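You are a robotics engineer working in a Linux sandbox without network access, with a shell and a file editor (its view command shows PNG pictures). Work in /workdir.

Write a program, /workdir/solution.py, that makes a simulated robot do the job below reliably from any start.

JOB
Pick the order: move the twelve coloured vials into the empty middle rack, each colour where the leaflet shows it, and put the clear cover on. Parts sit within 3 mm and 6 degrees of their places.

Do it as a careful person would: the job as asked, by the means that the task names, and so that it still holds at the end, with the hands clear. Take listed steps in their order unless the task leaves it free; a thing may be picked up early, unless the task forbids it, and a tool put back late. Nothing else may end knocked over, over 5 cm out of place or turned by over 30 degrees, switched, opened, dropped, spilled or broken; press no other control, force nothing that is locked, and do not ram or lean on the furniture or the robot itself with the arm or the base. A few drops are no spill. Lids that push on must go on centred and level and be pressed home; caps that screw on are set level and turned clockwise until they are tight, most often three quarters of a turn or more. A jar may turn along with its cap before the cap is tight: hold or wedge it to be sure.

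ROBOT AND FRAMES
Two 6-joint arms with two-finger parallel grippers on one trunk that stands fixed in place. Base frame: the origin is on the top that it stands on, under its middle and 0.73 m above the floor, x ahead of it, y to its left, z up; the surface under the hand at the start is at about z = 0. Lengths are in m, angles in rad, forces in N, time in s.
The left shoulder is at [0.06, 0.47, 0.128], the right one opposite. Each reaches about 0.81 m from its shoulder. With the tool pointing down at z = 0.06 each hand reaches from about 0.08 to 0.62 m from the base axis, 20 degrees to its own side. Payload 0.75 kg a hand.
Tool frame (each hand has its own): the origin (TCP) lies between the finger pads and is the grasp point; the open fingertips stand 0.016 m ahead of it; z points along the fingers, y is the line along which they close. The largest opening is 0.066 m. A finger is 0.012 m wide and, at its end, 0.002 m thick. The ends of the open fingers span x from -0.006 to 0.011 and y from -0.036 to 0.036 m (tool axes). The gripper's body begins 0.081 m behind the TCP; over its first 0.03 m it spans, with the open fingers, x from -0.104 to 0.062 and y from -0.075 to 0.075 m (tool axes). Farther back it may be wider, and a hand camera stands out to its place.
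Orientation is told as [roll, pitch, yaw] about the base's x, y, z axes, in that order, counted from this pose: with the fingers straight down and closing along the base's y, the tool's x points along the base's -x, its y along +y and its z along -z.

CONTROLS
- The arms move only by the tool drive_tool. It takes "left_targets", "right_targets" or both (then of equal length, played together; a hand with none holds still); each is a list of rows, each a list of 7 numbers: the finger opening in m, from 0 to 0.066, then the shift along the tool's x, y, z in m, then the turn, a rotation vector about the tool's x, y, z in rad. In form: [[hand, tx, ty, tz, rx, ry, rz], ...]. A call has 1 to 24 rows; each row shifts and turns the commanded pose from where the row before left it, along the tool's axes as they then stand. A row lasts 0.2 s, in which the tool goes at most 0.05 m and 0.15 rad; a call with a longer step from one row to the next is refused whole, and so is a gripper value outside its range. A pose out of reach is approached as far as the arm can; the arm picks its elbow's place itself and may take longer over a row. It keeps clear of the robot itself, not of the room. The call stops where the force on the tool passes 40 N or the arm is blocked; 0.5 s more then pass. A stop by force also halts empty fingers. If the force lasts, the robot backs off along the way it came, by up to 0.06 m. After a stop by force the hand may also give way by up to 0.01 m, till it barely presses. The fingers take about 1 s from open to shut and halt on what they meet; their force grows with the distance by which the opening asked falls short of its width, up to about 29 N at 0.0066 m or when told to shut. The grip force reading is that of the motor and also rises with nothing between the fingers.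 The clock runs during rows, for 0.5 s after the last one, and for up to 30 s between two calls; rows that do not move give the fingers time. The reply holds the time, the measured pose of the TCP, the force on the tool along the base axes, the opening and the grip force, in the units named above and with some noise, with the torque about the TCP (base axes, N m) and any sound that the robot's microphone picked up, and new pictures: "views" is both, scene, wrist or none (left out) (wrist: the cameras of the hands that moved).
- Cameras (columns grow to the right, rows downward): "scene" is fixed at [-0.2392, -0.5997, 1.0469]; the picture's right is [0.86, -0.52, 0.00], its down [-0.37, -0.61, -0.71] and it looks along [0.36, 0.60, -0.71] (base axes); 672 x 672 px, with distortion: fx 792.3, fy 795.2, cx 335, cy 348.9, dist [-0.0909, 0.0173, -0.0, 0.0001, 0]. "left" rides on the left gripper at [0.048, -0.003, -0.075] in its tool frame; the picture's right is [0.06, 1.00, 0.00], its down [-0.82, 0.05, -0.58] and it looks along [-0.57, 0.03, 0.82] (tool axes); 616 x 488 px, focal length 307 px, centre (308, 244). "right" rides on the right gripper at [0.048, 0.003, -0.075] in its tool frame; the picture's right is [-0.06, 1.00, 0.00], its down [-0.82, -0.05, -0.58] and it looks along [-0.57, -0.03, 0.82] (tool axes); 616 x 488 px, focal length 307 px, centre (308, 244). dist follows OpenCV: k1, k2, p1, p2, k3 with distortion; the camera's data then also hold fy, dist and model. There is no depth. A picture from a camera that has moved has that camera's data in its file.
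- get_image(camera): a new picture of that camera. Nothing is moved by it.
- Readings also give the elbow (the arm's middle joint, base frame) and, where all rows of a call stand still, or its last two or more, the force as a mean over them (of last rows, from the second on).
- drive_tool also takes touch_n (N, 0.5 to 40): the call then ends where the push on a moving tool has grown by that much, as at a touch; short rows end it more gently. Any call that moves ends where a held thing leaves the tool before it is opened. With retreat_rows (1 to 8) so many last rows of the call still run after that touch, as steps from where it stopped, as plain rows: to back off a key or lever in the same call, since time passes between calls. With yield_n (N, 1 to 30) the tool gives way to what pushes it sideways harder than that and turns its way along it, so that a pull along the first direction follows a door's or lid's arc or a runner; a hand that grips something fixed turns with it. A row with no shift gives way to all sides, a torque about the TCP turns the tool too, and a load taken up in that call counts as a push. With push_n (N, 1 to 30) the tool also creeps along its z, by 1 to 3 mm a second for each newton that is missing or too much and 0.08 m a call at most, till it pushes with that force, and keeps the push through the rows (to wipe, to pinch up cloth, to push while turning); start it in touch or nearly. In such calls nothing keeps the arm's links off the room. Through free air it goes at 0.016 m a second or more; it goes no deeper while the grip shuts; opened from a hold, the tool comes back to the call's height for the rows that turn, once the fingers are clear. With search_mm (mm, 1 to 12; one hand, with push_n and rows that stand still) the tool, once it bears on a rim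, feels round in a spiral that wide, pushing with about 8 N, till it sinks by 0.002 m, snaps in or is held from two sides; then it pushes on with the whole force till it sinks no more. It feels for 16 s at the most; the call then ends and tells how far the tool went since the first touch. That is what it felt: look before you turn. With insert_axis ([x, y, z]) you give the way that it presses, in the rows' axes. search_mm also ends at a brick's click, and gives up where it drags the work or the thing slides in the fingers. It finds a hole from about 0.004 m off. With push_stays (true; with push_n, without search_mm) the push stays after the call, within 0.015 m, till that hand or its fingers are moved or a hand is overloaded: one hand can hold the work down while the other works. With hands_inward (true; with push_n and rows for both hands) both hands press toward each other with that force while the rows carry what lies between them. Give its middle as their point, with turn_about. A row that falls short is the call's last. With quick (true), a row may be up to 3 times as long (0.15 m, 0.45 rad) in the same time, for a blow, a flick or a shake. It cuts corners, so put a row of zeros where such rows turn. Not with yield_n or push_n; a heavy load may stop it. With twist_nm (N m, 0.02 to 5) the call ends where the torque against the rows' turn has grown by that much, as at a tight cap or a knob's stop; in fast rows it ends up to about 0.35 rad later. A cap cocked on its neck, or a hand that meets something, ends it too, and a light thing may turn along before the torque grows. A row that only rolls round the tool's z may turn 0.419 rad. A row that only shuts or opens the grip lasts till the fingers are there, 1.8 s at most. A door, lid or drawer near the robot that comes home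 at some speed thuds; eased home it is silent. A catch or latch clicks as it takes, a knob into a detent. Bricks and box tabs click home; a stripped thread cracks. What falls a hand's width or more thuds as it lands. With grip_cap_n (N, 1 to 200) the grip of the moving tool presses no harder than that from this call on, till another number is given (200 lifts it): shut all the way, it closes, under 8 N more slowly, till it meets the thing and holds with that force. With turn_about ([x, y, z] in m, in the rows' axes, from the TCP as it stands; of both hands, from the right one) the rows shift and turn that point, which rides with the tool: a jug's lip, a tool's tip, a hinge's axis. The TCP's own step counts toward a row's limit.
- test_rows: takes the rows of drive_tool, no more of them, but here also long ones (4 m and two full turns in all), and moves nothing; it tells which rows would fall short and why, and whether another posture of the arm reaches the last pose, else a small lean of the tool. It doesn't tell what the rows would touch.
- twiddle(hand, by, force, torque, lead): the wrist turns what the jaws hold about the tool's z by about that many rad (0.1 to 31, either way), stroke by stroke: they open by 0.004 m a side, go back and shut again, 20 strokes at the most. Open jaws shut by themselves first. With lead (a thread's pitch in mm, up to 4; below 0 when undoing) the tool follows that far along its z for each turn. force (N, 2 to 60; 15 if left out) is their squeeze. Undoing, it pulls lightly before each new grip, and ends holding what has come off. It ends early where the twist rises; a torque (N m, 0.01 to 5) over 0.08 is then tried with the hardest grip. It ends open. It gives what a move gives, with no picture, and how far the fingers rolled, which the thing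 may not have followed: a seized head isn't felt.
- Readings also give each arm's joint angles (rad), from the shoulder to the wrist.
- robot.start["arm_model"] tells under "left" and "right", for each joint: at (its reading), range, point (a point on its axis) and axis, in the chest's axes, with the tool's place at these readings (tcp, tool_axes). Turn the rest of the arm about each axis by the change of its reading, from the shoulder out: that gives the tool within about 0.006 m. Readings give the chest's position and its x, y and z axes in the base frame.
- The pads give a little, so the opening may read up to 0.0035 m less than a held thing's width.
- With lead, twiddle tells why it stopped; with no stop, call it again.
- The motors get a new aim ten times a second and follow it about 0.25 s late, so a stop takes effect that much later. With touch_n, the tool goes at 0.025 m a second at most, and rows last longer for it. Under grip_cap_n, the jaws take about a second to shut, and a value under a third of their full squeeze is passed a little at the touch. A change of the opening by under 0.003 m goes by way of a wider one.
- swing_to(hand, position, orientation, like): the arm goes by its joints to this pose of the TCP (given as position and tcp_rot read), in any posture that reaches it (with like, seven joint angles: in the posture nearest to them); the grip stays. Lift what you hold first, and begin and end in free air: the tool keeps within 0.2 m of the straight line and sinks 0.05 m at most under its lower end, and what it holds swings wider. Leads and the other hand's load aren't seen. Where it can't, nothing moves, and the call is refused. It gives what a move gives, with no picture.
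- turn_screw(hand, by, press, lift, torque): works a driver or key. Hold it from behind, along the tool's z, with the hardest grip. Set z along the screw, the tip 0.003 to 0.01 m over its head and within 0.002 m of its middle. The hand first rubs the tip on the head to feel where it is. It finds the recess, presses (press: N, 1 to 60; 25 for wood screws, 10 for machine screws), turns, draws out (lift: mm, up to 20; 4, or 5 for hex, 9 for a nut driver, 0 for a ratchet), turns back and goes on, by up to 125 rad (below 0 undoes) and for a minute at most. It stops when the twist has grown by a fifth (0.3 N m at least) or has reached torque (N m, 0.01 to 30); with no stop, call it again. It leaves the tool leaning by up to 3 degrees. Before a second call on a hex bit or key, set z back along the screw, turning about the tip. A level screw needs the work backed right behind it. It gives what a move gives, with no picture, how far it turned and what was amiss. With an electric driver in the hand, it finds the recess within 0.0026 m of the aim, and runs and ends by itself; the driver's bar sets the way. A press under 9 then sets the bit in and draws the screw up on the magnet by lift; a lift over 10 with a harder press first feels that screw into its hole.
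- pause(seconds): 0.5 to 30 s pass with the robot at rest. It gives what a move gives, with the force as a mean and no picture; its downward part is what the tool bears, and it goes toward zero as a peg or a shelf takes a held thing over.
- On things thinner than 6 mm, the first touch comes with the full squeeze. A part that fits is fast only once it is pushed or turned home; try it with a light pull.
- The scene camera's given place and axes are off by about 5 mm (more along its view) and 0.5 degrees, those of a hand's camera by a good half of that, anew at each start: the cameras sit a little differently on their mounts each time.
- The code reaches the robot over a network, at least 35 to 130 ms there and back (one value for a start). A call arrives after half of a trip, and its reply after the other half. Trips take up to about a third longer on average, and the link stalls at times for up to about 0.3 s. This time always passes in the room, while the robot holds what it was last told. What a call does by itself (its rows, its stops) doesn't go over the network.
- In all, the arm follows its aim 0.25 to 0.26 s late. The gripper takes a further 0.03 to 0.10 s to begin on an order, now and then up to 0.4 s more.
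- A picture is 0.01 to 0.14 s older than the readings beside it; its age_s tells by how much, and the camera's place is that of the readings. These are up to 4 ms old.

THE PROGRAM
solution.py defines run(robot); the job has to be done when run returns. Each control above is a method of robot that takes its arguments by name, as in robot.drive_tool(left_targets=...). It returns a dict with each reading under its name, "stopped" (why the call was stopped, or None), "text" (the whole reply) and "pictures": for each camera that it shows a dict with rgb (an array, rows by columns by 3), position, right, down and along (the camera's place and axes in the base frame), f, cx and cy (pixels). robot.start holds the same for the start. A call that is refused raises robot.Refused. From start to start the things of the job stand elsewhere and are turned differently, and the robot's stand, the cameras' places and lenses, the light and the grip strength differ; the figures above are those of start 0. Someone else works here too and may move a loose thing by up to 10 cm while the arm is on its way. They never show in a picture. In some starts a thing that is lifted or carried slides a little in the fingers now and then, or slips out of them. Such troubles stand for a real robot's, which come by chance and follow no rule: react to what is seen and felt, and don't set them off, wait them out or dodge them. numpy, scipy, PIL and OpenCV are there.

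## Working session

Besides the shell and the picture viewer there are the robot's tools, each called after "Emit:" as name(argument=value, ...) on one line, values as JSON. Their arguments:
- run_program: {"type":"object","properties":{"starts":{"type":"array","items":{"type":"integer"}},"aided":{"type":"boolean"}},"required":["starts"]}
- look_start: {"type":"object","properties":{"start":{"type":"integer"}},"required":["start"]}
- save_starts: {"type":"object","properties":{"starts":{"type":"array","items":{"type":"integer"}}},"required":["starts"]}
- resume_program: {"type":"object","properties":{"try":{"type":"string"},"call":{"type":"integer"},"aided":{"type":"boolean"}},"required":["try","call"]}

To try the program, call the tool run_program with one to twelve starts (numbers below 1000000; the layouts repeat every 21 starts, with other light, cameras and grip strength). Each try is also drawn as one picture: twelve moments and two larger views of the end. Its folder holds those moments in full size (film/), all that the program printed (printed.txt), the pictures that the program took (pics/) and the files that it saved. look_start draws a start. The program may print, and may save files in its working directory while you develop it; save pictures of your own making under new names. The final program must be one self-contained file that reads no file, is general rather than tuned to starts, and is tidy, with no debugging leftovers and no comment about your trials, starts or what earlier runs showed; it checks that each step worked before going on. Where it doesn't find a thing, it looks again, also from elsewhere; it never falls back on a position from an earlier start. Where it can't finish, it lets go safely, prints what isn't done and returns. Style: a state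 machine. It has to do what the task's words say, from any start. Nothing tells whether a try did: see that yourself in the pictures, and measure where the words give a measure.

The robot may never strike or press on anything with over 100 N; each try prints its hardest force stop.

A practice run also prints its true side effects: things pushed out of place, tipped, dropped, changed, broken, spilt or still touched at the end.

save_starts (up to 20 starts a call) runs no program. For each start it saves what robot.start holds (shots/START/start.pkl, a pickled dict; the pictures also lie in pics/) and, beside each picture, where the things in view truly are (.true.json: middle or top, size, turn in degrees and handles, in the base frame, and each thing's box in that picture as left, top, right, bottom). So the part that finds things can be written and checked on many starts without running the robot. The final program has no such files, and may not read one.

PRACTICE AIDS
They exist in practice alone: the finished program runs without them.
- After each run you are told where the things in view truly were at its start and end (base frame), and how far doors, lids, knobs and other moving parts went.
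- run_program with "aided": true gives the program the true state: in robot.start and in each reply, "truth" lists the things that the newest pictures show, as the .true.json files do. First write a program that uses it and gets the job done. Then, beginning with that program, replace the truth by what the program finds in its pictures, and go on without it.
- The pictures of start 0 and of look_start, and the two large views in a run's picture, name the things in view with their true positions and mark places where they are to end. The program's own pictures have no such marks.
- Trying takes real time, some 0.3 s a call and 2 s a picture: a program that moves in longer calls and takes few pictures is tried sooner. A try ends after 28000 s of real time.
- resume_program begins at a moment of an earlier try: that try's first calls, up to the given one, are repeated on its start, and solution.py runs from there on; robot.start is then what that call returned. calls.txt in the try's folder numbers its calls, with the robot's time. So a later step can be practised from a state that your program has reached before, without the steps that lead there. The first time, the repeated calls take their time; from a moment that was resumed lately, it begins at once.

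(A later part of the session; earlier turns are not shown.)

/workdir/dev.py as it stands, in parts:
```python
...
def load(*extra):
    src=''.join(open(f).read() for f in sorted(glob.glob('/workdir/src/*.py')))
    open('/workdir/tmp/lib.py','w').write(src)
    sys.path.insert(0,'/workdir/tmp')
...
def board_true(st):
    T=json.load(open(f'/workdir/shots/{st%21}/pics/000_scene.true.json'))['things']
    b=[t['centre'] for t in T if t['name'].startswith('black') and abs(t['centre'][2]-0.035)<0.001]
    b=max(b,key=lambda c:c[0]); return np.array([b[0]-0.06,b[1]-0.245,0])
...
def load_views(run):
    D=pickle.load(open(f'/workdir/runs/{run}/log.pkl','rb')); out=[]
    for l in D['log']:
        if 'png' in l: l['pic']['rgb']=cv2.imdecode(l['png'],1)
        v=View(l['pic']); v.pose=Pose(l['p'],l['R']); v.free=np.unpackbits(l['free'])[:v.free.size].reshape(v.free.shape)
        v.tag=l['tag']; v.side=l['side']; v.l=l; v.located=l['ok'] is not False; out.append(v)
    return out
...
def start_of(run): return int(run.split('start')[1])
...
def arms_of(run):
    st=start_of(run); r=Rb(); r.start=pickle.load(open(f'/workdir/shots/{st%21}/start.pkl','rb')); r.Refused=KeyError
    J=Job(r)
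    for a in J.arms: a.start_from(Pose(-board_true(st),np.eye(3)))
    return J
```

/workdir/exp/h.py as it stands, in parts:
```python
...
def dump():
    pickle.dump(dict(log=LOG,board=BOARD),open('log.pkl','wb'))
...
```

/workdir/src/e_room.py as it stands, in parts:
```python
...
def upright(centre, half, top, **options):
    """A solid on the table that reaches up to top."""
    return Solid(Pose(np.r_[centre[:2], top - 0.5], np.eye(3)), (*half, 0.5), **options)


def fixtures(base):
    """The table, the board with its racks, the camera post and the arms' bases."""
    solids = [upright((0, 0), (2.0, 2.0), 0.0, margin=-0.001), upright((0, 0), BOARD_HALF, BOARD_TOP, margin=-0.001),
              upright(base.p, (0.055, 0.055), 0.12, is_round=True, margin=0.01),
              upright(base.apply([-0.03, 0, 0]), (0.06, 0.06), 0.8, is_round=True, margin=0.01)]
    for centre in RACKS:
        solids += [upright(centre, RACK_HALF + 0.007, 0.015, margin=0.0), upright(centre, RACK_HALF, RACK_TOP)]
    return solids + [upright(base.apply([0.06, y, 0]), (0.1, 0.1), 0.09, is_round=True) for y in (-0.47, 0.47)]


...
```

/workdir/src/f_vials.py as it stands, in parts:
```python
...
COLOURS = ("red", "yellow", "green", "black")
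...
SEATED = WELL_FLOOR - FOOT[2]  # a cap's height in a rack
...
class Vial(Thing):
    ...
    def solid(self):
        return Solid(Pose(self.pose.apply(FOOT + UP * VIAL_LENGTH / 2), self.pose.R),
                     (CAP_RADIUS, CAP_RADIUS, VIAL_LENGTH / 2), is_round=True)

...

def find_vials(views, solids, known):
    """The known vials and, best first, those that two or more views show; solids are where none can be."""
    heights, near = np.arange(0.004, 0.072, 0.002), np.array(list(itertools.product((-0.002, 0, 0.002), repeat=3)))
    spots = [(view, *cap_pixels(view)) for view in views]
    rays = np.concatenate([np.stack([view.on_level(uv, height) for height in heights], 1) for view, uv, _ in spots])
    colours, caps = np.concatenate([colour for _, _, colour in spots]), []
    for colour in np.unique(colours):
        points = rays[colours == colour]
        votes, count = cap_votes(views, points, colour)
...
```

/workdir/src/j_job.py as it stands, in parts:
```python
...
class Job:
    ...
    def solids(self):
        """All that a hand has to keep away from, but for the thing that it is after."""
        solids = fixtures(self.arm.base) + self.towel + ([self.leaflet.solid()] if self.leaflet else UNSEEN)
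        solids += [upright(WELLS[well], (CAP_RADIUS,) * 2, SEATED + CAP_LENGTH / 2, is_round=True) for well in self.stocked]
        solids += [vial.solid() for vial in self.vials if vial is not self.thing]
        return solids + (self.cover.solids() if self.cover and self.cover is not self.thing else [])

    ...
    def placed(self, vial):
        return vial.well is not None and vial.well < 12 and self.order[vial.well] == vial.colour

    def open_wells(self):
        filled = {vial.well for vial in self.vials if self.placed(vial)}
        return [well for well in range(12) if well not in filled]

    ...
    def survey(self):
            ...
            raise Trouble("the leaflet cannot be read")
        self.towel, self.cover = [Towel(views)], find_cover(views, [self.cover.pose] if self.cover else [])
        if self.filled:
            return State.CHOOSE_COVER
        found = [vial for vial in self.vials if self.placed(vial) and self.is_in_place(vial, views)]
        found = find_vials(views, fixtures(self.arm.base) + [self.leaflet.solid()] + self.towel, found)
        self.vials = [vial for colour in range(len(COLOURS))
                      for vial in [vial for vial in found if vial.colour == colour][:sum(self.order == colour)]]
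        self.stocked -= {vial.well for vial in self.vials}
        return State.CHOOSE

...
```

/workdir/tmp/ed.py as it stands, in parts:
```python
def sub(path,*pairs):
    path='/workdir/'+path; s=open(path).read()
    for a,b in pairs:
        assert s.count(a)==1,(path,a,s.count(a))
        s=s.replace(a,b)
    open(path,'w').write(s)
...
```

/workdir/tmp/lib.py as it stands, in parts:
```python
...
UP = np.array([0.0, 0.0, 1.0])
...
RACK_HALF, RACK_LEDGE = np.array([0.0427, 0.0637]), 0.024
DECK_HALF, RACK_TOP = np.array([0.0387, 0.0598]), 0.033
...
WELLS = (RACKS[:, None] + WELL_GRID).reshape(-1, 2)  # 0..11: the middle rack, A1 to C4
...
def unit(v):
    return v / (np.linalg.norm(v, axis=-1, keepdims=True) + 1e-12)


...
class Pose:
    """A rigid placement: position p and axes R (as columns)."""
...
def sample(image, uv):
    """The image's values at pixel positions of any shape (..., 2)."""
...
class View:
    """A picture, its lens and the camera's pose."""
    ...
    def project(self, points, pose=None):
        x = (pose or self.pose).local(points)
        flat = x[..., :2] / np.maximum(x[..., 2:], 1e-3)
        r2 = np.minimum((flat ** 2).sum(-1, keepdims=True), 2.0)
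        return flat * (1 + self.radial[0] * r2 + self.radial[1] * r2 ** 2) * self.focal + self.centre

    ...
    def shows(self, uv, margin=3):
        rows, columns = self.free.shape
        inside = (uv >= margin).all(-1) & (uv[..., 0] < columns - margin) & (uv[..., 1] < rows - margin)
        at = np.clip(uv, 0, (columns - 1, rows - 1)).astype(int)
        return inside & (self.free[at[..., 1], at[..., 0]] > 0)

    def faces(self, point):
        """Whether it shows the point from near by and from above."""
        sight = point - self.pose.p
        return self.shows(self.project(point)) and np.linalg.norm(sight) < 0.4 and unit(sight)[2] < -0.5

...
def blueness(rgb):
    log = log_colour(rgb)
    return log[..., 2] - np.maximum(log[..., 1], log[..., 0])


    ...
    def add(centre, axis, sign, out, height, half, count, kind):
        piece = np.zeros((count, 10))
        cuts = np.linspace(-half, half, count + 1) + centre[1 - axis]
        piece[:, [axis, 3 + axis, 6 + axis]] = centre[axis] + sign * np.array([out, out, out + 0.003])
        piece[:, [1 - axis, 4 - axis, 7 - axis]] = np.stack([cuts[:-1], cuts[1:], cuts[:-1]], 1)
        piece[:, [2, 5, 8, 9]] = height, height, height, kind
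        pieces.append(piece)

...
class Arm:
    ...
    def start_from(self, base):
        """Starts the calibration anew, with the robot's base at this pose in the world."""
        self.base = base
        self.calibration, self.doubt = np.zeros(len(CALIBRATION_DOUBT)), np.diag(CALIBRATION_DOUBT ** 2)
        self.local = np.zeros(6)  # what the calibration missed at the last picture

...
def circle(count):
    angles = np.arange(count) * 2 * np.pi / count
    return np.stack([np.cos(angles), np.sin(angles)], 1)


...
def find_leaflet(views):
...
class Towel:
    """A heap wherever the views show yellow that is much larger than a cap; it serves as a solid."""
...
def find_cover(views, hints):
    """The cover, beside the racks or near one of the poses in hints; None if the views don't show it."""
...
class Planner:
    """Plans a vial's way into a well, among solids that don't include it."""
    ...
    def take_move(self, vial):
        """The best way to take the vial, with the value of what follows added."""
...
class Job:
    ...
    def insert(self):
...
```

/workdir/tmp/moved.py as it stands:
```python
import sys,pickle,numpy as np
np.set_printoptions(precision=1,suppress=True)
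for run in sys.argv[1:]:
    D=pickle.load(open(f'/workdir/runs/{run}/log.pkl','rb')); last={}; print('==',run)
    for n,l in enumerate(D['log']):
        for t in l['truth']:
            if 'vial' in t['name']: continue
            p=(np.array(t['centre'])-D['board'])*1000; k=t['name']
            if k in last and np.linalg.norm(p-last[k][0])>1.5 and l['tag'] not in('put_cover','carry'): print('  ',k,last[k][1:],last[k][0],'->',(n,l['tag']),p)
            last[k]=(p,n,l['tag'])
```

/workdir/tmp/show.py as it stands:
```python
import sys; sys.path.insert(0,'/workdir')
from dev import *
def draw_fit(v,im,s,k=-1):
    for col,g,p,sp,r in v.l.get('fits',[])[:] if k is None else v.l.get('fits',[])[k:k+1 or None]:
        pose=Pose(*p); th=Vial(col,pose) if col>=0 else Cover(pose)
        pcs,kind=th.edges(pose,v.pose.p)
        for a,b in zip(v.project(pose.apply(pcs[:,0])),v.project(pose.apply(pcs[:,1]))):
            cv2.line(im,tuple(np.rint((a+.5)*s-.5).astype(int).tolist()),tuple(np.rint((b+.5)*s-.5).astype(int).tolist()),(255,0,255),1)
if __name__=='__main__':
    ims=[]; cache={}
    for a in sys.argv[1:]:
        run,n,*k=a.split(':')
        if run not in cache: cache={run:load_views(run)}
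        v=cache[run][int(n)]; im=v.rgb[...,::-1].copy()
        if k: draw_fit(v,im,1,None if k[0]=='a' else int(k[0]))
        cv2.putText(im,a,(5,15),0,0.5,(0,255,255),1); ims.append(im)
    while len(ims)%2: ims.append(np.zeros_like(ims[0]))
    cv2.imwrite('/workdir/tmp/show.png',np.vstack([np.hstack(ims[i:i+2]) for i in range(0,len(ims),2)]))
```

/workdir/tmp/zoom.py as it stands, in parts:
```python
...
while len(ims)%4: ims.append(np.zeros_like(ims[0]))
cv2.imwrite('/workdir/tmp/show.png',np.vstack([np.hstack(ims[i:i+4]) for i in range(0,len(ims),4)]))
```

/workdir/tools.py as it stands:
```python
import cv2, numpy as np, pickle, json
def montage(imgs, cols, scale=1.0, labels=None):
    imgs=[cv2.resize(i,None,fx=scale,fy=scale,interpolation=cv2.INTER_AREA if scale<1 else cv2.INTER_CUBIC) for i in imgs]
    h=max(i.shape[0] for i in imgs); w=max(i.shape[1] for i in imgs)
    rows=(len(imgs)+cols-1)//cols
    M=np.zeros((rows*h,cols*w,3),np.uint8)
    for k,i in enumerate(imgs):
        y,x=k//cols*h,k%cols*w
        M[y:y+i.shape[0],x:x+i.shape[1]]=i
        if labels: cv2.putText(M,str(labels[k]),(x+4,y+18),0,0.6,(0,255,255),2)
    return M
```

```bash
cd /workdir; python3 tmp/moved.py 019_start245; cat > tmp/near.py <<'EOF'
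import sys; sys.path.insert(0,'/workdir')
from dev import *
# run:x,y,z(base mm):first picture -> crops of the nearest views
ims=[]
for a in sys.argv[1:]:
    run,p,first=a.split(':'); V=load_views(run); p=np.array(p.split(','),float)/1000-board_true(start_of(run))
    c=[(np.linalg.norm(v.pose.p-p)+0.15*(1+unit(p-v.pose.p)[2]),n) for n,v in enumerate(V) if n>=int(first) and v.located and v.shows(v.project(p),50) and all(v.shows(v.project(p+d)) for d in np.c_[0.03*circle(8),np.zeros(8)])]
    n=min(c)[1]; v=V[n]; u=v.project(p); s=307/np.linalg.norm(v.pose.p-p)*0.08
    M=np.array([[2*s/400,0,u[0]-s],[0,2*s/400,u[1]-s]]); im=cv2.warpAffine(v.rgb[...,::-1],M,(400,400),flags=cv2.WARP_INVERSE_MAP|cv2.INTER_CUBIC)
    cv2.putText(im,f'{run}:{n}',(5,15),0,0.5,(0,255,255),1); ims.append(im)
while len(ims)%4 and len(ims)>4: ims.append(ims[0]*0)
cv2.imwrite('tmp/show.png',np.vstack([np.hstack(ims[i:i+4]) for i in range(0,len(ims),4)]))
EOF
python3 tmp/near.py 019_start243:401,345,39:150 019_start245:301,56,39:150 019_start251:291,90,39:150 019_start254:345,-80,39:150; for s in 243 245 247 251 253 254; do echo == $s; grep -n -B3 "DROP" runs/019_start$s/out.txt | cut -c1-150; done
```

```text
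== 019_start245
   twelve well store rack (23, 'take') [ 60. 200.  21.] -> (45, 'survey') [  60. -200.   21.]
   clear rack cover (130, 'take') [-164. -175.   35.] -> (131, 'take') [-220. -175.   30.]
== 243
193-INSERT call 350 t 429.8 real 731
194-   arrive [0.4 0.2 8.8] z 124
195-   held pic 80 0.88 step [ 0.1  0.1 -0.2  0.5 -1.9  0. ] tilt 1.1 err(tool) [-0.1 -0.6  0.7] true tilt 1 
196:   DROP at row 4 of 5 width 0.0
--
220-   held pic 104 0.95 step [ 0.1  0.1  0.1 11.6 -2.4  0.1] tilt 0.7 err(tool) [ 0.7 -0.2 -0.1] true tilt 1 
221-   -> INSERT left 3 [ 59.6 245.1 118.9] well 11 val -1.1 beta 10.0 hold [ 3.1  0.  10.5] tool [-26.  -45.9  66.9] q [-1.   0.6  1.3  0.1  1.1 -0.3
222-INSERT call 392 t 529.2 real 871
223:   DROP at row 0 of 18 width 0.0
== 245
17-SET_DOWN call 34 t 91.6 real 160
18-   arrive [1.5 1.1 2.2] z 83
19-   held pic 25 0.89 step [  0.   -0.3  -0.3 -14.5  -4.    0.7] tilt 88.4 err(tool) [-0.3 -0.6  0.2] true tilt 87 
20:   DROP at row 4 of 6 width 0.0
--
91-INSERT call 157 t 308.3 real 479
92-   arrive [ 2.1 -0.4  8.5] z 123
93-   held pic 67 0.84 step [ 0.   0.1  0.  -0.8  1.5 -0. ] tilt 1.1 err(tool) [ 0.1 -0.4  0.5] true tilt 1 
94:   DROP at row 2 of 5 width 0.0
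== 247
9-   pic 23 left loc False [0. 0. 0. 0. 0. 0.] 
10-   fit pic 23 0.74 step [ 0.3 -0.4 -2.2 -0.   0.6  2.3] tilt 90.8 err(tool) [-0.7  0.3  0.8] true tilt 89
11-   creep r [ 0.6 -0.3 -1.   0.3 -0. ] t [-0.4  0.2  1.1 -1.4 -1.2] z [14. 10.  6.  2.  1.] F [ 4.  3.  3.  3. 14.]
12:   DROP at row 7 of 8 width 0.0
--
27-   held pic 48 0.84 step [-0.1  0.   0.9  0.3 12.7 -3.3] tilt 89.3 err(tool) [ 0.3 -0.1  2. ] true tilt 89 
28-   -> SET_DOWN left 0 [-176.7  259.5   85.6] well 0 val -3.1 beta 59.0 hold [ 2.5 -0.  13.9] tool [-110.2   82.8   58.4] q [-1.6  0.5  1.9  1.4  1.
29-SET_DOWN call 71 t 191.7 real 294
30:   DROP at row 0 of 24 width 0.0
--
384-CARRY call 660 t 1123.7 real 1798
385-   held pic 231 0.58 step [-0.2 -0.2 -0.2  1.6  2.7 -1.7] tilt 0.3 err(tool) [0.5 1.4 0.6] true tilt 0 [0.58, 0.58, 0.58, 0.49, 0.36, 0.22, 0.27, 
386-PUT_COVER call 660 t 1123.7 real 1798
387:   DROP at row 6 of 21 width 0.0
== 251
104-SET_DOWN call 197 t 293.3 real 464
105-   arrive [-2.6 -0.8  1.8] z 120
106-   held pic 52 0.95 step [ 0.2 -0.  -0.1 -2.5  2.2 -0. ] tilt 1.0 err(tool) [-0.4 -0.9  1.9] true tilt 1 
107:   DROP at row 1 of 6 width 0.0
--
128-INSERT call 242 t 414.1 real 646
129-   arrive [0.7 2.2 9.4] z 124
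130-   held pic 77 0.93 step [ 0.2  0.4 -0.4 -4.  12.6 -0.3] tilt 1.4 err(tool) [-0.4 -0.9  1.2] true tilt 2 
131:   DROP at row 3 of 5 width 0.0
== 253
51-   held pic 35 0.94 step [ -0.5  -0.1   0.3  -1.  -12.7  -0. ] tilt 1.6 err(tool) [ 0.5 -0.5 -0.4] true tilt 1 
52-   -> INSERT right 2 [ -28.9 -325.5  122.4] well 2 val -0.1 beta -1.0 hold [ 3.1 -0.1 10.6] tool [ 26.9 -11.7  66.5] q [ 0.8  0.6  1.3  0.1  1.2 -0
53-INSERT call 112 t 174.1 real 273
54:   DROP at row 3 of 15 width 0.0
--
255-   held pic 119 0.78 step [ 0.1  0.1  0.  23.8 -7.8 -0. ] tilt 0.6 err(tool) [ 1.1 -0.3  0.7] true tilt 1 
256-   -> INSERT right 3 [ 102.7 -124.3  120.3] well 11 val -1.0 beta -2.0 hold [ 3.2 -0.  11.1] tool [-29.5 -42.5  67. ] q [ 0.9  0.4  1.6  0.1  1.1 
257-INSERT call 484 t 650.6 real 1015
258:   DROP at row 3 of 16 width 0.0
--
331-PUT_COVER call 552 t 784.4 real 1228
332-   arrive [-2.7  1.   5.9] z 127
333-   held pic 154 0.58 step [-0.   0.6 -0.8 12.1  0.6 -5.2] tilt 1.4 err(tool) [-0.2  0.3  0.4] true tilt 1 [0.58, 0.61, 0.58, 0.33, 0.34, 0.32, 0.2
334:   DROP at row 4 of 5 width 0.0
== 254
33-INSERT call 84 t 136.2 real 225
34-   arrive [ 1.8 -1.2  4.8] z 118
35-   held pic 29 0.81 step [-0.  -0.  -0.   2.6 -3.6  0. ] tilt 0.9 err(tool) [-0.2 -0.5  0.3] true tilt 1 
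36:   DROP at row 0 of 4 width 0.0
--
88-   held pic 65 0.92 step [-0.1 -0.1  0.4 10.7 -1.3  0. ] tilt 1.2 err(tool) [ 0.6 -0.9 -0.2] true tilt 1 
89-   -> INSERT right 2 [-208.4  -19.1  122.2] well 2 val -0.1 beta -0.0 hold [ 3.7  0.1 11.3] tool [ 27.1 -11.2  67.3] q [ 0.9  0.6  1.3 -0.1  1.2 -0
90-INSERT call 182 t 313.0 real 479
91:   DROP at row 4 of 14 width 0.0
```

View /workdir/tmp/show.png

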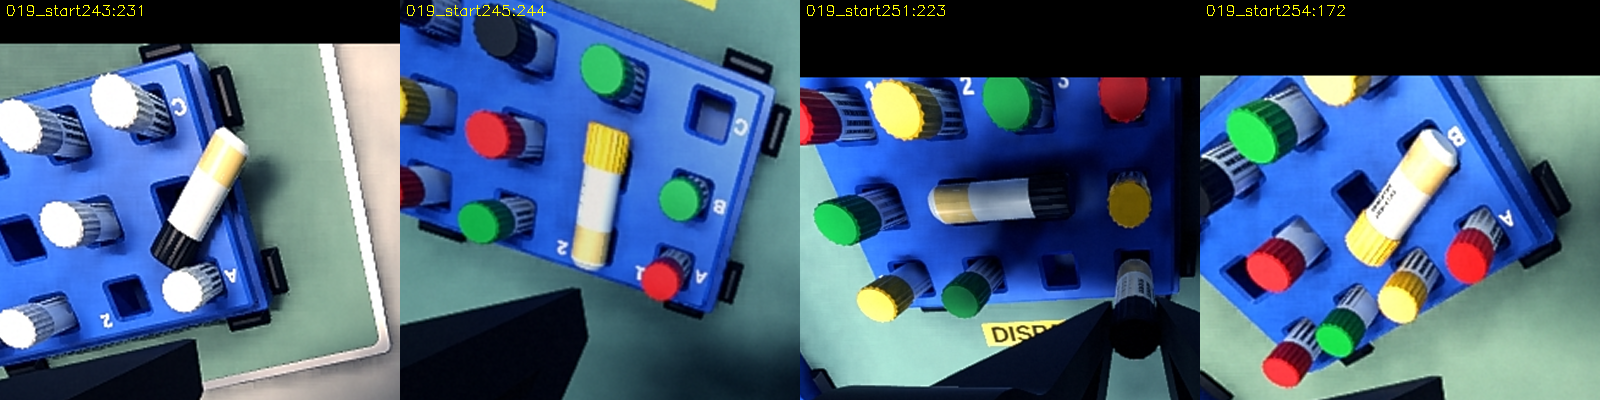

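```bash
cd /workdir && cat > tmp/occ.py <<'EOF'
import sys; sys.path.insert(0,'/workdir')
from dev import *
import os
R=[]
for run in sorted(os.path.basename(r) for r in glob.glob('runs/01[46789]*')):
    if not os.path.exists(f'runs/{run}/log.pkl'): continue
    D=pickle.load(open(f'runs/{run}/log.pkl','rb')); board=D['board']; occ=set()
    first=[l for l in D['log'][:22] if l['tag']=='survey']
    for l in first:
        for t in l['truth']:
            if 'vial' in t['name']:
                p=np.array(t['centre'])-board; d=np.linalg.norm(WELLS-p[:2],axis=1)
                if d.min()<0.004: occ.add(int(d.argmin()))
    E=[]
    for l in first:
        if 'png' in l: l['pic']['rgb']=cv2.imdecode(l['png'],1)
        v=View(l['pic']); v.pose=Pose(l['p'],l['R']); v.free=np.unpackbits(l['free'])[:v.free.size].reshape(v.free.shape)
        pts=np.c_[WELLS,np.zeros(48)][:,None]+np.array([0.033,0.042,0.052])[:,None]*UP
        uv=v.project(pts); ok=np.array([v.faces(p) for p in pts[:,2]])&v.shows(uv).all(1)
        E.append(np.where(ok[:,None],blueness(sample(cv2.blur(v.rgb,(3,3)),uv)),np.nan))
    R.append((run,np.array(E),np.isin(np.arange(48),list(occ))))
pickle.dump(R,open('tmp/occ.pkl','wb'))
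print([int(r[2].sum()) for r in R])
EOF
python3 tmp/occ.py; python3 - <<'EOF'
import pickle,numpy as np,warnings; warnings.simplefilter('ignore')
np.set_printoptions(precision=2,suppress=True,linewidth=200)
R=pickle.load(open('/workdir/tmp/occ.pkl','rb'))
occ=np.concatenate([r[2][12:] for r in R]); print(np.mean([r[2] for r in R],0).reshape(4,12))
for name,f in (('median deck',lambda E:np.nanmedian(E[:,:,0],0)),('median mid',lambda E:np.nanmedian(E[:,:,1],0)),('median cap',lambda E:np.nanmedian(E[:,:,2],0)),('p75 cap',lambda E:np.nanpercentile(E[:,:,2],75,axis=0)),('p75 min',lambda E:np.nanpercentile(E.min(2),75,axis=0)),('mean all',lambda E:np.nanmean(E,(0,2))),('max min',lambda E:np.nanmax(E.min(2),0)),('p75 min12',lambda E:np.nanpercentile(E[:,:,1:].min(2),75,axis=0))):
    X=np.concatenate([f(r[1])[12:] for r in R]); print(name,'occ',np.nanpercentile(X[occ],[50,90,99,100]),'empty',np.nanpercentile(X[~occ],[0,1,5,10,50]))
EOF
```

```text
[26, 27, 26, 25, 26, 25, 27, 24, 27, 25, 26, 26, 25, 27, 25, 24, 24, 27, 25, 27, 25, 23, 26, 27, 26, 26, 24, 26, 24, 26]
[[0.   0.   0.   0.   0.   0.   0.   0.   0.   0.   0.   0.  ]
 [1.   0.23 0.93 0.9  1.   0.93 0.   0.7  1.   1.   1.   1.  ]
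 [1.   1.   0.87 0.   1.   0.2  0.97 1.   0.17 1.   1.   0.57]
 [1.   1.   0.   1.   1.   0.03 0.   1.   0.07 1.   1.   0.  ]]
median deck occ [0.37 0.51 0.62 0.67] empty [0.3  0.38 0.68 0.84 1.1 ]
median mid occ [0.28 0.48 0.67 0.83] empty [0.26 0.35 0.7  0.77 0.9 ]
median cap occ [0.02 0.1  0.51 0.58] empty [-0.08  0.    0.1   0.24  0.84]
p75 cap occ [0.05 0.17 0.55 0.62] empty [0.02 0.04 0.56 0.65 0.96]
p75 min occ [0.05 0.15 0.4  0.47] empty [-0.01  0.02  0.49  0.58  0.84]
mean all occ [0.21 0.33 0.51 0.58] empty [0.08 0.23 0.64 0.7  0.89]
max min occ [0.12 0.27 0.51 0.59] empty [0.02 0.13 0.62 0.76 0.94]
p75 min12 occ [0.05 0.16 0.52 0.58] empty [0.01 0.03 0.54 0.61 0.88]
```

```bash
cd /workdir && cat > tmp/e1.py <<'EOF'
import sys; sys.path.insert(0,'/workdir/tmp')
from ed import *
sub('src/e_room.py',
("        solids += [upright(centre, RACK_HALF + 0.007, 0.015, margin=0.0), upright(centre, RACK_HALF, RACK_TOP)]",
 "        solids += [upright(centre, RACK_HALF + 0.007, 0.015, margin=0.0), upright(centre, RACK_HALF, RACK_TOP - 0.003)]"))
sub('src/f_vials.py',
('''def find_vials(views''','''def looks_empty(views, well):
    """Whether the views show the rack's blue where a vial in that well would be."""
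    points = np.c_[np.tile(WELLS[well], (3, 1)), np.linspace(RACK_TOP, SEATED, 3)]
    blue = [blueness(sample(view.rgb, view.project(points))) for view in views if all(map(view.faces, points))]
    return len(blue) > 1 and np.mean(blue) > 0.66


def find_vials(views'''))
sub('src/j_job.py',
("        self.stocked -= {vial.well for vial in self.vials}\n",
 "        self.stocked -= {vial.well for vial in self.vials} | {well for well in self.stocked if looks_empty(views, well)}\n"))
EOF
python3 tmp/e1.py; cat > tmp/replay.py <<'EOF'
import sys; sys.path.insert(0,'/workdir')
from dev import *
ORDER=np.array([0,1,2,0,2,3,0,1,1,2,3,3])
def surveys(run):
    V=load_views(run); S=[]; 
    for n,v in enumerate(V):
        if v.tag=='survey':
            if not S or S[-1][-1].n!=n-1 or (len(S[-1])>12 and v.side==S[-1][0].side and S[-1][-1].side!=v.side) : S.append([])
            v.n=n; S[-1].append(v)
    return S
def job_of(run,k):
    S=surveys(run); J=arms_of(run); D=pickle.load(open(f'/workdir/runs/{run}/log.pkl','rb'))
    for a,(p,R,c) in zip(J.arms,D['arms']): a.start_from(Pose(p,R)); a.calibration=c
    J.order=ORDER; J.leaflet=find_leaflet(S[0])
    for views in (S[0],S[k]):
        J.towel,J.cover=[Towel(views)],find_cover(views,[])
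        found=find_vials(views,fixtures(J.arm.base)+[J.leaflet.solid()]+J.towel,[])
        J.vials=[v for c in range(4) for v in [v for v in found if v.colour==c][:3]]
        J.stocked-={v.well for v in J.vials}|{w for w in J.stocked if looks_empty(views,w)}
    return J,len(S)
if __name__=='__main__':
  for a in sys.argv[1:]:
    run,k=a.split(':'); J,n=job_of(run,int(k)); print(run,n,'stocked',len(J.stocked),sorted(set(range(12,48))-J.stocked))
    pickle.dump(J,open(f'tmp/job_{run}.pkl','wb'))
    for v in J.vials:
        if not J.placed(v):
            J.thing=v; w=[w for w in J.open_wells() if ORDER[w]==v.colour][0]; t=time.time(); m=Planner(J.arms,w,J.solids()).take_move(v)
            print('  ',COLOURS[v.colour],v.pose.p*1000,v.axis,round(v.score,2),'well',w,'value',m.value,round(time.time()-t,1))
EOF
OMP_NUM_THREADS=1 python3 tmp/replay.py 019_start243:4 019_start245:3 019_start251:4 019_start254:3
```

```text
019_start243 11 stocked 21 [13, 16, 18, 19, 22, 24, 27, 29, 32, 35, 38, 41, 42, 44, 47]
019_start245 9 stocked 21 [13, 16, 18, 19, 22, 24, 27, 29, 32, 35, 38, 41, 42, 44, 47]
   yellow [-33.11 244.76  52.25] [-0. -0.  1.] 1.88 well 1 value -inf 5.8
   yellow [-6.48 15.39 39.9 ] [-1.   -0.    0.04] 1.65 well 1 value -inf 1.2
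   black [-86.96 154.68  51.85] [-0. -0.  1.] 1.74 well 5 value -inf 8.2
019_start251 11 stocked 21 [13, 16, 18, 19, 22, 24, 27, 29, 32, 35, 38, 41, 42, 44, 47]
   red [-157.64  254.1    41.1 ] [0. 0. 1.] 1.54 well 6 value -inf 4.5
   black [  1.5  -18.19  39.28] [ 0.02 -1.   -0.01] 1.74 well 5 value -10.667386976116346 3.5
   black [ 119.82 -212.12   49.16] [0. 0. 1.] 1.63 well 5 value -inf 4.5
   black [-84.4   -7.04  14.05] [-0.45  0.82  0.36] 1.44 well 5 value -inf 7.6
019_start254 10 stocked 21 [13, 16, 18, 19, 22, 24, 27, 29, 32, 35, 38, 41, 42, 44, 47]
   yellow [ 9.81 13.56 39.92] [ 0.27 -0.96  0.03] 1.66 well 7 value -inf 1.0
   green [-60.23 215.35  52.32] [-0. -0.  1.] 2.02 well 4 value -inf 3.8
   black [-86.75 154.97  52.1 ] [-0. -0.  1.] 1.82 well 5 value -inf 8.0
```

```bash
cd /workdir && grep -v "arrive\|creep\|votes\|pic.*loc" runs/019_start251/out.txt | sed -n 62,190p | cut -c1-330 | sed 's/  */ /g' | grep -v "^CARRY\|^INSERT\|^CHOOSE call\|^TAKE call\|^RECOVER" | cut -c1-420
```

```text
 -> TAKE left 3 [-176.5 168.2 6.2] well 5 val -5.2 beta 60.0 hold [ 3.3 0. 13.5] tool [-186.1 167.5 16.3] q [-1.8 0.1 2.4 0.6 0.9 0.8]
 fit pic 49 0.82 step [ -0.2 0.1 -0.2 -0. 0.2 -20.2] tilt 89.7 err(tool) [-0.6 -0.2 -0.3] true tilt 89
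 fit pic 50 0.75 step [ 0.5 0.4 -0.4 -0. 0.6 2.8] tilt 89.7 err(tool) [-0.4 -0.7 0.3] true tilt 89
 held pic 51 0.88 step [ 0.4 -0.1 -1. 0.3 -4.1 4.7] tilt 89.4 err(tool) [-0.8 0.4 1.2] true tilt 88 
 -> SET_DOWN left 3 [-176. 168.7 85.7] well 5 val -3.7 beta 60.0 hold [ 2.9 0.1 14.1] tool [-110.8 39.9 58.6] q [-1.7 0.5 1.9 1.1 1.2 -2.5]
SET_DOWN call 197 t 293.3 real 464
 held pic 52 0.95 step [ 0.2 -0. -0.1 -2.5 2.2 -0. ] tilt 1.0 err(tool) [-0.4 -0.9 1.9] true tilt 1 
 DROP at row 1 of 6 width 0.0
 TROUBLE Trouble('TEST: the held thing left the tool')
SURVEY call 202 t 309.4 real 485
 [('r', [27, -45, 52], 1.73), ('r', [27, 45, 52], 1.64), ('r', [-158, 254, 41], 1.64), ('y', [27, 15, 52], 1.79), ('y', [40, -347, 7], 1.82), ('y', [-33, 245, 52], 1.61), ('g', [27, -15, 52], 1.96), ('g', [0, 45, 52], 1.88), ('g', [42, -81, 15], 1.89), ('b', [120, -212, 49], 1.63), ('b', [60, 245, 52], 1.59)] [-112.9 -258. 
 -> TAKE left 3 [ 59.9 245.1 52.1] well 5 val -2.6 beta 20.0 hold [ 3.3 0. 12. ] tool [ 59. 245.6 64.5] q [-0.4 0. 2.2 -0.1 0.5 0.2]
 fit pic 75 0.92 step [ 0.3 -0.1 -0.2 -0.1 -0.1 -0. ] tilt 0.0 err(tool) [-0.1 0. 0.1] true tilt 0
 held pic 76 0.9 step [ 0.6 -0.5 -0.4 -7.7 1.2 0. ] tilt 0.2 err(tool) [-0.6 -1. 0.3] true tilt 1 
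 -> INSERT left 3 [ 62.1 246.8 118.9] well 5 val -0.9 beta 20.0 hold [ 1.7 -0.1 12.1] tool [-2.2 13.8 67.9] q [-1.2 0.6 1.5 0.3 1.2 -1.9]
 held pic 77 0.93 step [ 0.2 0.4 -0.4 -4. 12.6 -0.3] tilt 1.4 err(tool) [-0.4 -0.9 1.2] true tilt 2 
 DROP at row 3 of 5 width 0.0
 TROUBLE Trouble('TEST: the held thing left the tool')
SURVEY call 246 t 425.4 real 673
 [('r', [27, -45, 52], 1.73), ('r', [27, 45, 52], 1.64), ('r', [-158, 254, 41], 1.59), ('y', [27, 15, 52], 1.79), ('y', [-33, 245, 52], 1.93), ('y', [39, -347, 7], 1.72), ('g', [27, -14, 52], 1.96), ('g', [0, 45, 52], 1.88), ('g', [42, -81, 15], 1.93), ('b', [120, -212, 49], 1.64), ('b', [1, -18, 39], 1.61), ('b', [-82, -8, 1
 -> TAKE right 1 [ 39.3 -347. 7.3] well 7 val -5.9 beta 60.0 hold [ 3.3 0. 13.5] tool [ 39.5 -358.1 15.5] q [0.3 0.3 2.2 1.1 0.7 1. ]
 fit pic 100 0.88 step [ 0.5 -0.4 -0.2 -0.2 0. -1.6] tilt 99.8 err(tool) [-0.5 -0.4 -0.4] true tilt 98
 fit pic 101 0.88 step [ 0.4 0.2 -0.7 -1.1 -0. -0.5] tilt 99.7 err(tool) [-0.8 -0. 0.3] true tilt 98
 held pic 102 0.86 step [ 0.1 0.2 -1. -8.7 0.2 -1.9] tilt 99.2 err(tool) [-0.8 -0.3 0.7] true tilt 98 
 -> SET_DOWN right 1 [ 39. -345.9 87.2] well 7 val -3.3 beta 59.0 hold [ 3.1 0.1 14.5] tool [-202.2 52.3 51. ] q [ 1.3 1. 1.1 1.3 0.9 -1.8]
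SET_DOWN call 280 t 522.6 real 825
 held pic 103 0.95 step [ 0.5 -0.4 0.1 12.4 15.8 0. ] tilt 0.8 err(tool) [ 0.4 -0.5 0.3] true tilt 1 
 held pic 104 0.95 step [ 0.2 -0. 0. 6.1 8.2 0. ] tilt 0.6 err(tool) [ 0.4 -0.9 0.4] true tilt 0 
 fit pic 105 0.93 step [ 0.4 -0.8 -0.8 -0.1 -0.2 -0. ] tilt 0.0 err(tool) [ 1.1 -0.7 -0.1] true tilt 0
 -> TAKE left 1 [-209. 60.1 40.2] well 7 val -0.4 beta -0.0 hold [ 3.3 0. 12. ] tool [-209. 56.8 52.2] q [-1.5 0.2 1.9 -0.1 0.9 0. ]
 fit pic 106 0.87 step [-1.3 -0. 0.1 -0.4 -0.4 -0. ] tilt 0.0 err(tool) [ 0. -0.3 0.8] true tilt 0
 fit pic 107 0.89 step [-0. 0.2 -0. -0.2 -0.8 0. ] tilt 0.1 err(tool) [ 0.3 -0.3 0.8] true tilt 0
 held pic 108 0.92 step [-0.1 0.1 0.4 -7.5 9.8 -0.1] tilt 0.9 err(tool) [-0.8 -0.9 0.5] true tilt 1 
 -> INSERT left 1 [-211.7 61.4 122.5] well 7 val -0.5 beta -1.0 hold [ 2.5 -0.1 10.3] tool [ 2.6 -44.9 66.3] q [-1.1 0.7 1.2 -0.1 1.2 -1.1]
 held pic 109 0.89 step [-0.1 0. 0.1 -7.9 14.1 -0.1] tilt 1.3 err(tool) [-0.4 -0.6 -0. ] true tilt 2 
 held pic 110 0.86 step [ 0.1 0.1 -0.2 -2.4 2.7 0. ] tilt 0.7 err(tool) [-0.5 -0.8 0.4] true tilt 1 
 fit pic 111 0.73 step [ 0.4 0.1 0.5 -1.1 2.2 -0. ] tilt 0.1 err(tool) [ 0.6 -1. -0.5] true tilt 0
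 -> TAKE left 1 [-32.8 244.9 52.2] well 8 val -1.3 beta -0.0 hold [ 3.3 0. 12. ] tool [-30.4 242.5 64.2] q [-0.6 -0. 2.2 -0.1 0.9 0.2]
 fit pic 112 0.86 step [-0.2 0. 0.1 0.2 0.3 -0. ] tilt 0.0 err(tool) [-0.1 -0.1 -0.3] true tilt 0
 held pic 113 0.86 step [-0. 0.1 -0.3 2.6 -2.9 -0. ] tilt 0.3 err(tool) [-0.1 -0.3 -0.9] true tilt 0 
 -> INSERT left 1 [-33.2 246.7 117.9] well 8 val -0.2 beta -0.0 hold [ 3.9 0. 11.4] tool [-23.1 45. 67.4] q [-1. 0.4 1.6 -0.1 1.1 -1. ]
 held pic 114 0.86 step [ 0. -0.1 -0. 3.1 5.2 -0.1] tilt 0.5 err(tool) [-0. -0.3 0.8] true tilt 1 
 held pic 115 0.81 step [ 0. 0. -0.2 -1.3 3.9 -0. ] tilt 0.3 err(tool) [-0.4 -0.7 0.3] true tilt 1 
 fit pic 116 0.73 step [ 0.2 -0.3 0.3 0.5 2.4 0. ] tilt 0.1 err(tool) [-0.1 -0.3 -0.3] true tilt 0
 -> TAKE right 2 [ 41.9 -81.4 14.5] well 9 val -7.4 beta 90.0 hold [-8.7 0. 13.5] tool [ 40.5 -90.3 27.8] q [ 1.1 0.9 0.9 0. 1.2 -0.3]
 fit pic 117 0.96 step [-0.2 0.2 -0.2 -0.3 0.1 -1.1] tilt 88.5 err(tool) [-0.1 -0.1 0.2] true tilt 89
 fit pic 118 0.9 step [-0.2 0.2 -0.4 -0.6 0.1 4.3] tilt 88.5 err(tool) [-0.2 0.1 0.5] true tilt 89
 held pic 119 0.84 step [ 0.2 1.3 0.1 -28. 4.3 -0.6] tilt 90.2 err(tool) [0.2 0.2 0.5] true tilt 89 
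 -> SET_DOWN right 2 [ 41.4 -80.4 86.4] well 9 val -7.0 beta 91.0 hold [-10. 0. 12.4] tool [-195.2 -185.3 18.7] q [ 1.5 0.5 1.8 -0. 0.9 0.8]
SET_DOWN call 378 t 681.7 real 1058
 held pic 120 0.95 step [ 0.2 0.1 -0.3 3.8 -3.8 0. ] tilt 89.2 err(tool) [-0.6 -0.1 1.3] true tilt 88 
 held pic 121 0.95 step [-0. 0. 0. 0.7 -0.7 -0.8] tilt 90.0 err(tool) [-0.6 -0.4 2. ] true tilt 89 
 fit pic 122 0.94 step [-0.4 -0.3 -0.2 -0.2 0.2 -0.7] tilt 90.0 err(tool) [ 0.1 -0.3 -0.3] true tilt 89
 -> TAKE right 2 [-187.8 -177.3 6.3] well 9 val -4.4 beta 60.0 hold [ 3.3 0. 13.5] tool [-181. -170.5 16.3] q [1.3 0.8 1.3 0.3 1.5 0.5]
 fit pic 123 0.96 step [-0. -0.1 -2.1 0.2 -0.2 5.1] tilt 90.0 err(tool) [-0.7 -0.5 1.7] true tilt 89
 fit pic 124 0.87 step [-0.2 0.1 -0.1 -0. 0. 3.1] tilt 90.0 err(tool) [-0.8 -0.3 1.8] true tilt 89
 held pic 125 0.81 step [-0.5 0. -0.2 -3.8 3.8 -7.9] tilt 90.2 err(tool) [-1.9 0.2 2.2] true tilt 89 
 -> SET_DOWN right 2 [-190.7 -175.5 84.1] well 9 val -3.1 beta 60.0 hold [ 2.6 0.4 13.8] tool [-202.3 52.7 50.1] q [ 1.3 1. 1.1 1.3 0.9 -1.8]
SET_DOWN call 403 t 723.5 real 1124
 held pic 126 0.93 step [ 0.2 0.1 -0.1 6.3 7.7 0.3] tilt 1.7 err(tool) [-0.4 0.5 1.1] true tilt 2 
 held pic 127 0.95 step [ 0.6 -0.5 0.2 13.2 14.7 0.2] tilt 1.3 err(tool) [ 0.1 -0.2 1.1] true tilt 1 
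 fit pic 128 0.93 step [ 0.6 -0.7 -0.8 -0.2 -0. 0. ] tilt 0.0 err(tool) [0.7 0.5 0.4] true tilt 0
 -> TAKE left 2 [-209.3 59.6 40.2] well 9 val -0.1 beta -0.0 hold [ 3.3 0. 12. ] tool [-209.3 56.3 52.2] q [-1.5 0.2 1.9 -0.1 0.9 0. ]
 fit pic 129 0.87 step [ 0.4 -0. 0. -0.4 0.2 -0. ] tilt 0.0 err(tool) [-0.4 0.1 0.8] true tilt 0
 fit pic 130 0.9 step [-0.2 -0.1 0.1 -0.5 -1. 0. ] tilt 0.1 err(tool) [-0.5 -0.2 0.6] true tilt 0
 held pic 131 0.94 step [-0. 0.6 0.2 -6.2 1.4 -0. ] tilt 0.9 err(tool) [-0.4 0.2 0.5] true tilt 1 
 -> INSERT left 2 [-209.8 61.8 118.5] well 9 val -0.1 beta -0.0 hold [ 3.2 -0. 11.3] tool [-25.4 12.2 67.3] q [-1. 0.5 1.5 -0.1 1.1 -0. ]
 held pic 132 0.89 step [-0. 0. -0. 8.7 8.2 -0. ] tilt 0.5 err(tool) [-0.3 -0.7 0.7] true tilt 1 
 held pic 133 0.89 step [ 0. -0. -0. -0.1 2.8 0. ] tilt 0.1 err(tool) [-0.5 -0.5 0.3] true tilt 0 
 fit pic 134 0.86 step [-0.2 -0.1 0.1 1.7 2.4 -0. ] tilt 0.2 err(tool) [-0.8 -0.8 -0.1] true tilt 0
 -> TAKE left 3 [-82.3 -8.5 14. ] well 10 val -4.2 beta 60.0 hold [ 3.3 0. 13.5] tool [-85.8 -15.1 25.7] q [-1.3 0.7 1.4 0.2 1.3 0.6]
 fit pic 135 0.37 step [ 1.1 -0.4 -0. 0. 0. 1.8] tilt 79.1 err(tool) [ 4.3 15.6 6.1] true tilt 89
 TROUBLE Trouble('the thing to take is not where it was')
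SURVEY call 460 t 814.9 real 1276
 [('r', [27, -45, 52], 1.73), ('r', [27, 46, 52], 1.64), ('r', [-158, 254, 41], 1.54), ('y', [27, 15, 52], 1.79), ('y', [-27, 45, 52], 1.93), ('y', [0, -45, 52], 1.72), ('g', [27, -14, 52], 1.96), ('g', [0, 45, 52], 1.88), ('g', [-27, 15, 52], 1.93), ('b', [1, -18, 39], 1.67), ('b', [120, -212, 49], 1.64), ('b', [-83, -8, 14]
 -> TAKE right 3 [-82.5 -8.3 14. ] well 10 val -4.5 beta -52.0 hold [ 3.3 0. 13.5] tool [-84.2 -11.6 27.5] q [ 1.4 0.8 1.3 -0.2 0.5 0.5]
 fit pic 158 0.44 step [-0.2 0.9 0.1 0.4 -0.2 -4.3] tilt 80.9 err(tool) [ -3.8 -13.4 6.1] true tilt 89
 fit pic 159 0.47 step [ -2.1 0.1 -0.1 -0. -0. -18.9] tilt 80.9 err(tool) [ -3. -11.8 5.9] true tilt 89
 TROUBLE Trouble('the grip missed')
SURVEY call 496 t 920.8 real 1445
 [('r', [28, -45, 52], 1.73), ('r', [28, 46, 52], 1.64), ('r', [-158, 254, 41], 1.54), ('y', [27, 15, 52], 1.79), ('y', [-27, 45, 52], 1.93), ('y', [0, -45, 52], 1.72), ('g', [27, -14, 52], 1.96), ('g', [0, 46, 52], 1.88), ('g', [-27, 15, 52], 1.93), ('b', [1, -18, 39], 1.74), ('b', [120, -212, 49], 1.63), ('b', [-84, -7, 14]
 -> TAKE left 3 [-84.4 -7. 14.1] well 10 val -4.0 beta -52.0 hold [ 3.3 0. 13.5] tool [-84.8 -6.4 27.9] q [-1.2 0.4 1.9 0. 0.6 -0.3]
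 fit pic 182 0.65 step [-0.4 0.9 -0. -0.1 -0. -9.2] tilt 68.9 err(tool) [-30. -3.7 15.8] true tilt 89
 fit pic 183 0.44 step [ 0.2 -0. -0. 0.1 0.1 -3.2] tilt 68.9 err(tool) [-30.3 -3.4 15.5] true tilt 89
 held pic 184 0.28 step [-0.1 0.9 -0.6 -5.4 -2.6 -0.6] tilt 69.7 err(tool) [-31.9 0.3 17.5] true tilt 89 [0.28, 0.2, 0.27, 0.67, 0.27, 0.49, 0.39, 0.46, 0.44]
 -> SET_DOWN left 3 [-84.4 -4.1 98.3] well 10 val -2.8 beta -52.0 hold [ 2.4 -0. 14.2] tool [-222.2 96.7 47.9] q [-2. 0.5 1.9 0.6 1.4 0.5]
SET_DOWN call 529 t 1015.3 real 1605
 held pic 185 0.19 step [ 0.9 0.1 0.1 -0.3 -0. 0. ] tilt 2.1 err(tool) [-32.1 -0.7 16.4] true tilt 158 [0.19, 0.06, 0.06, 0.47, 0.05, 0.0, 0.07, 0.4, 0.12]
 held pic 186 0.19 step [ 0.9 0.2 0.2 -0.6 1. -0. ] tilt 0.5 err(tool) [-32.8 0. 17.3] true tilt 159 [0.19, 0.06, 0.07, 0.47, 0.22, 0.0, 0.21, 0.41, 0.12]
 fit pic 187 0.0 step [ 0. 0. 0. 0. -0. -0.] tilt 0.0 err(tool) [-19.7 5.1 -53. ] true tilt 89
 TROUBLE Trouble('the thing is not where it was put')
```

```bash
cd /workdir && python3 tmp/show.py 019_start251:135:a 019_start251:182:a 019_start251:184:3 019_start251:185
```

```text
(no output)
```

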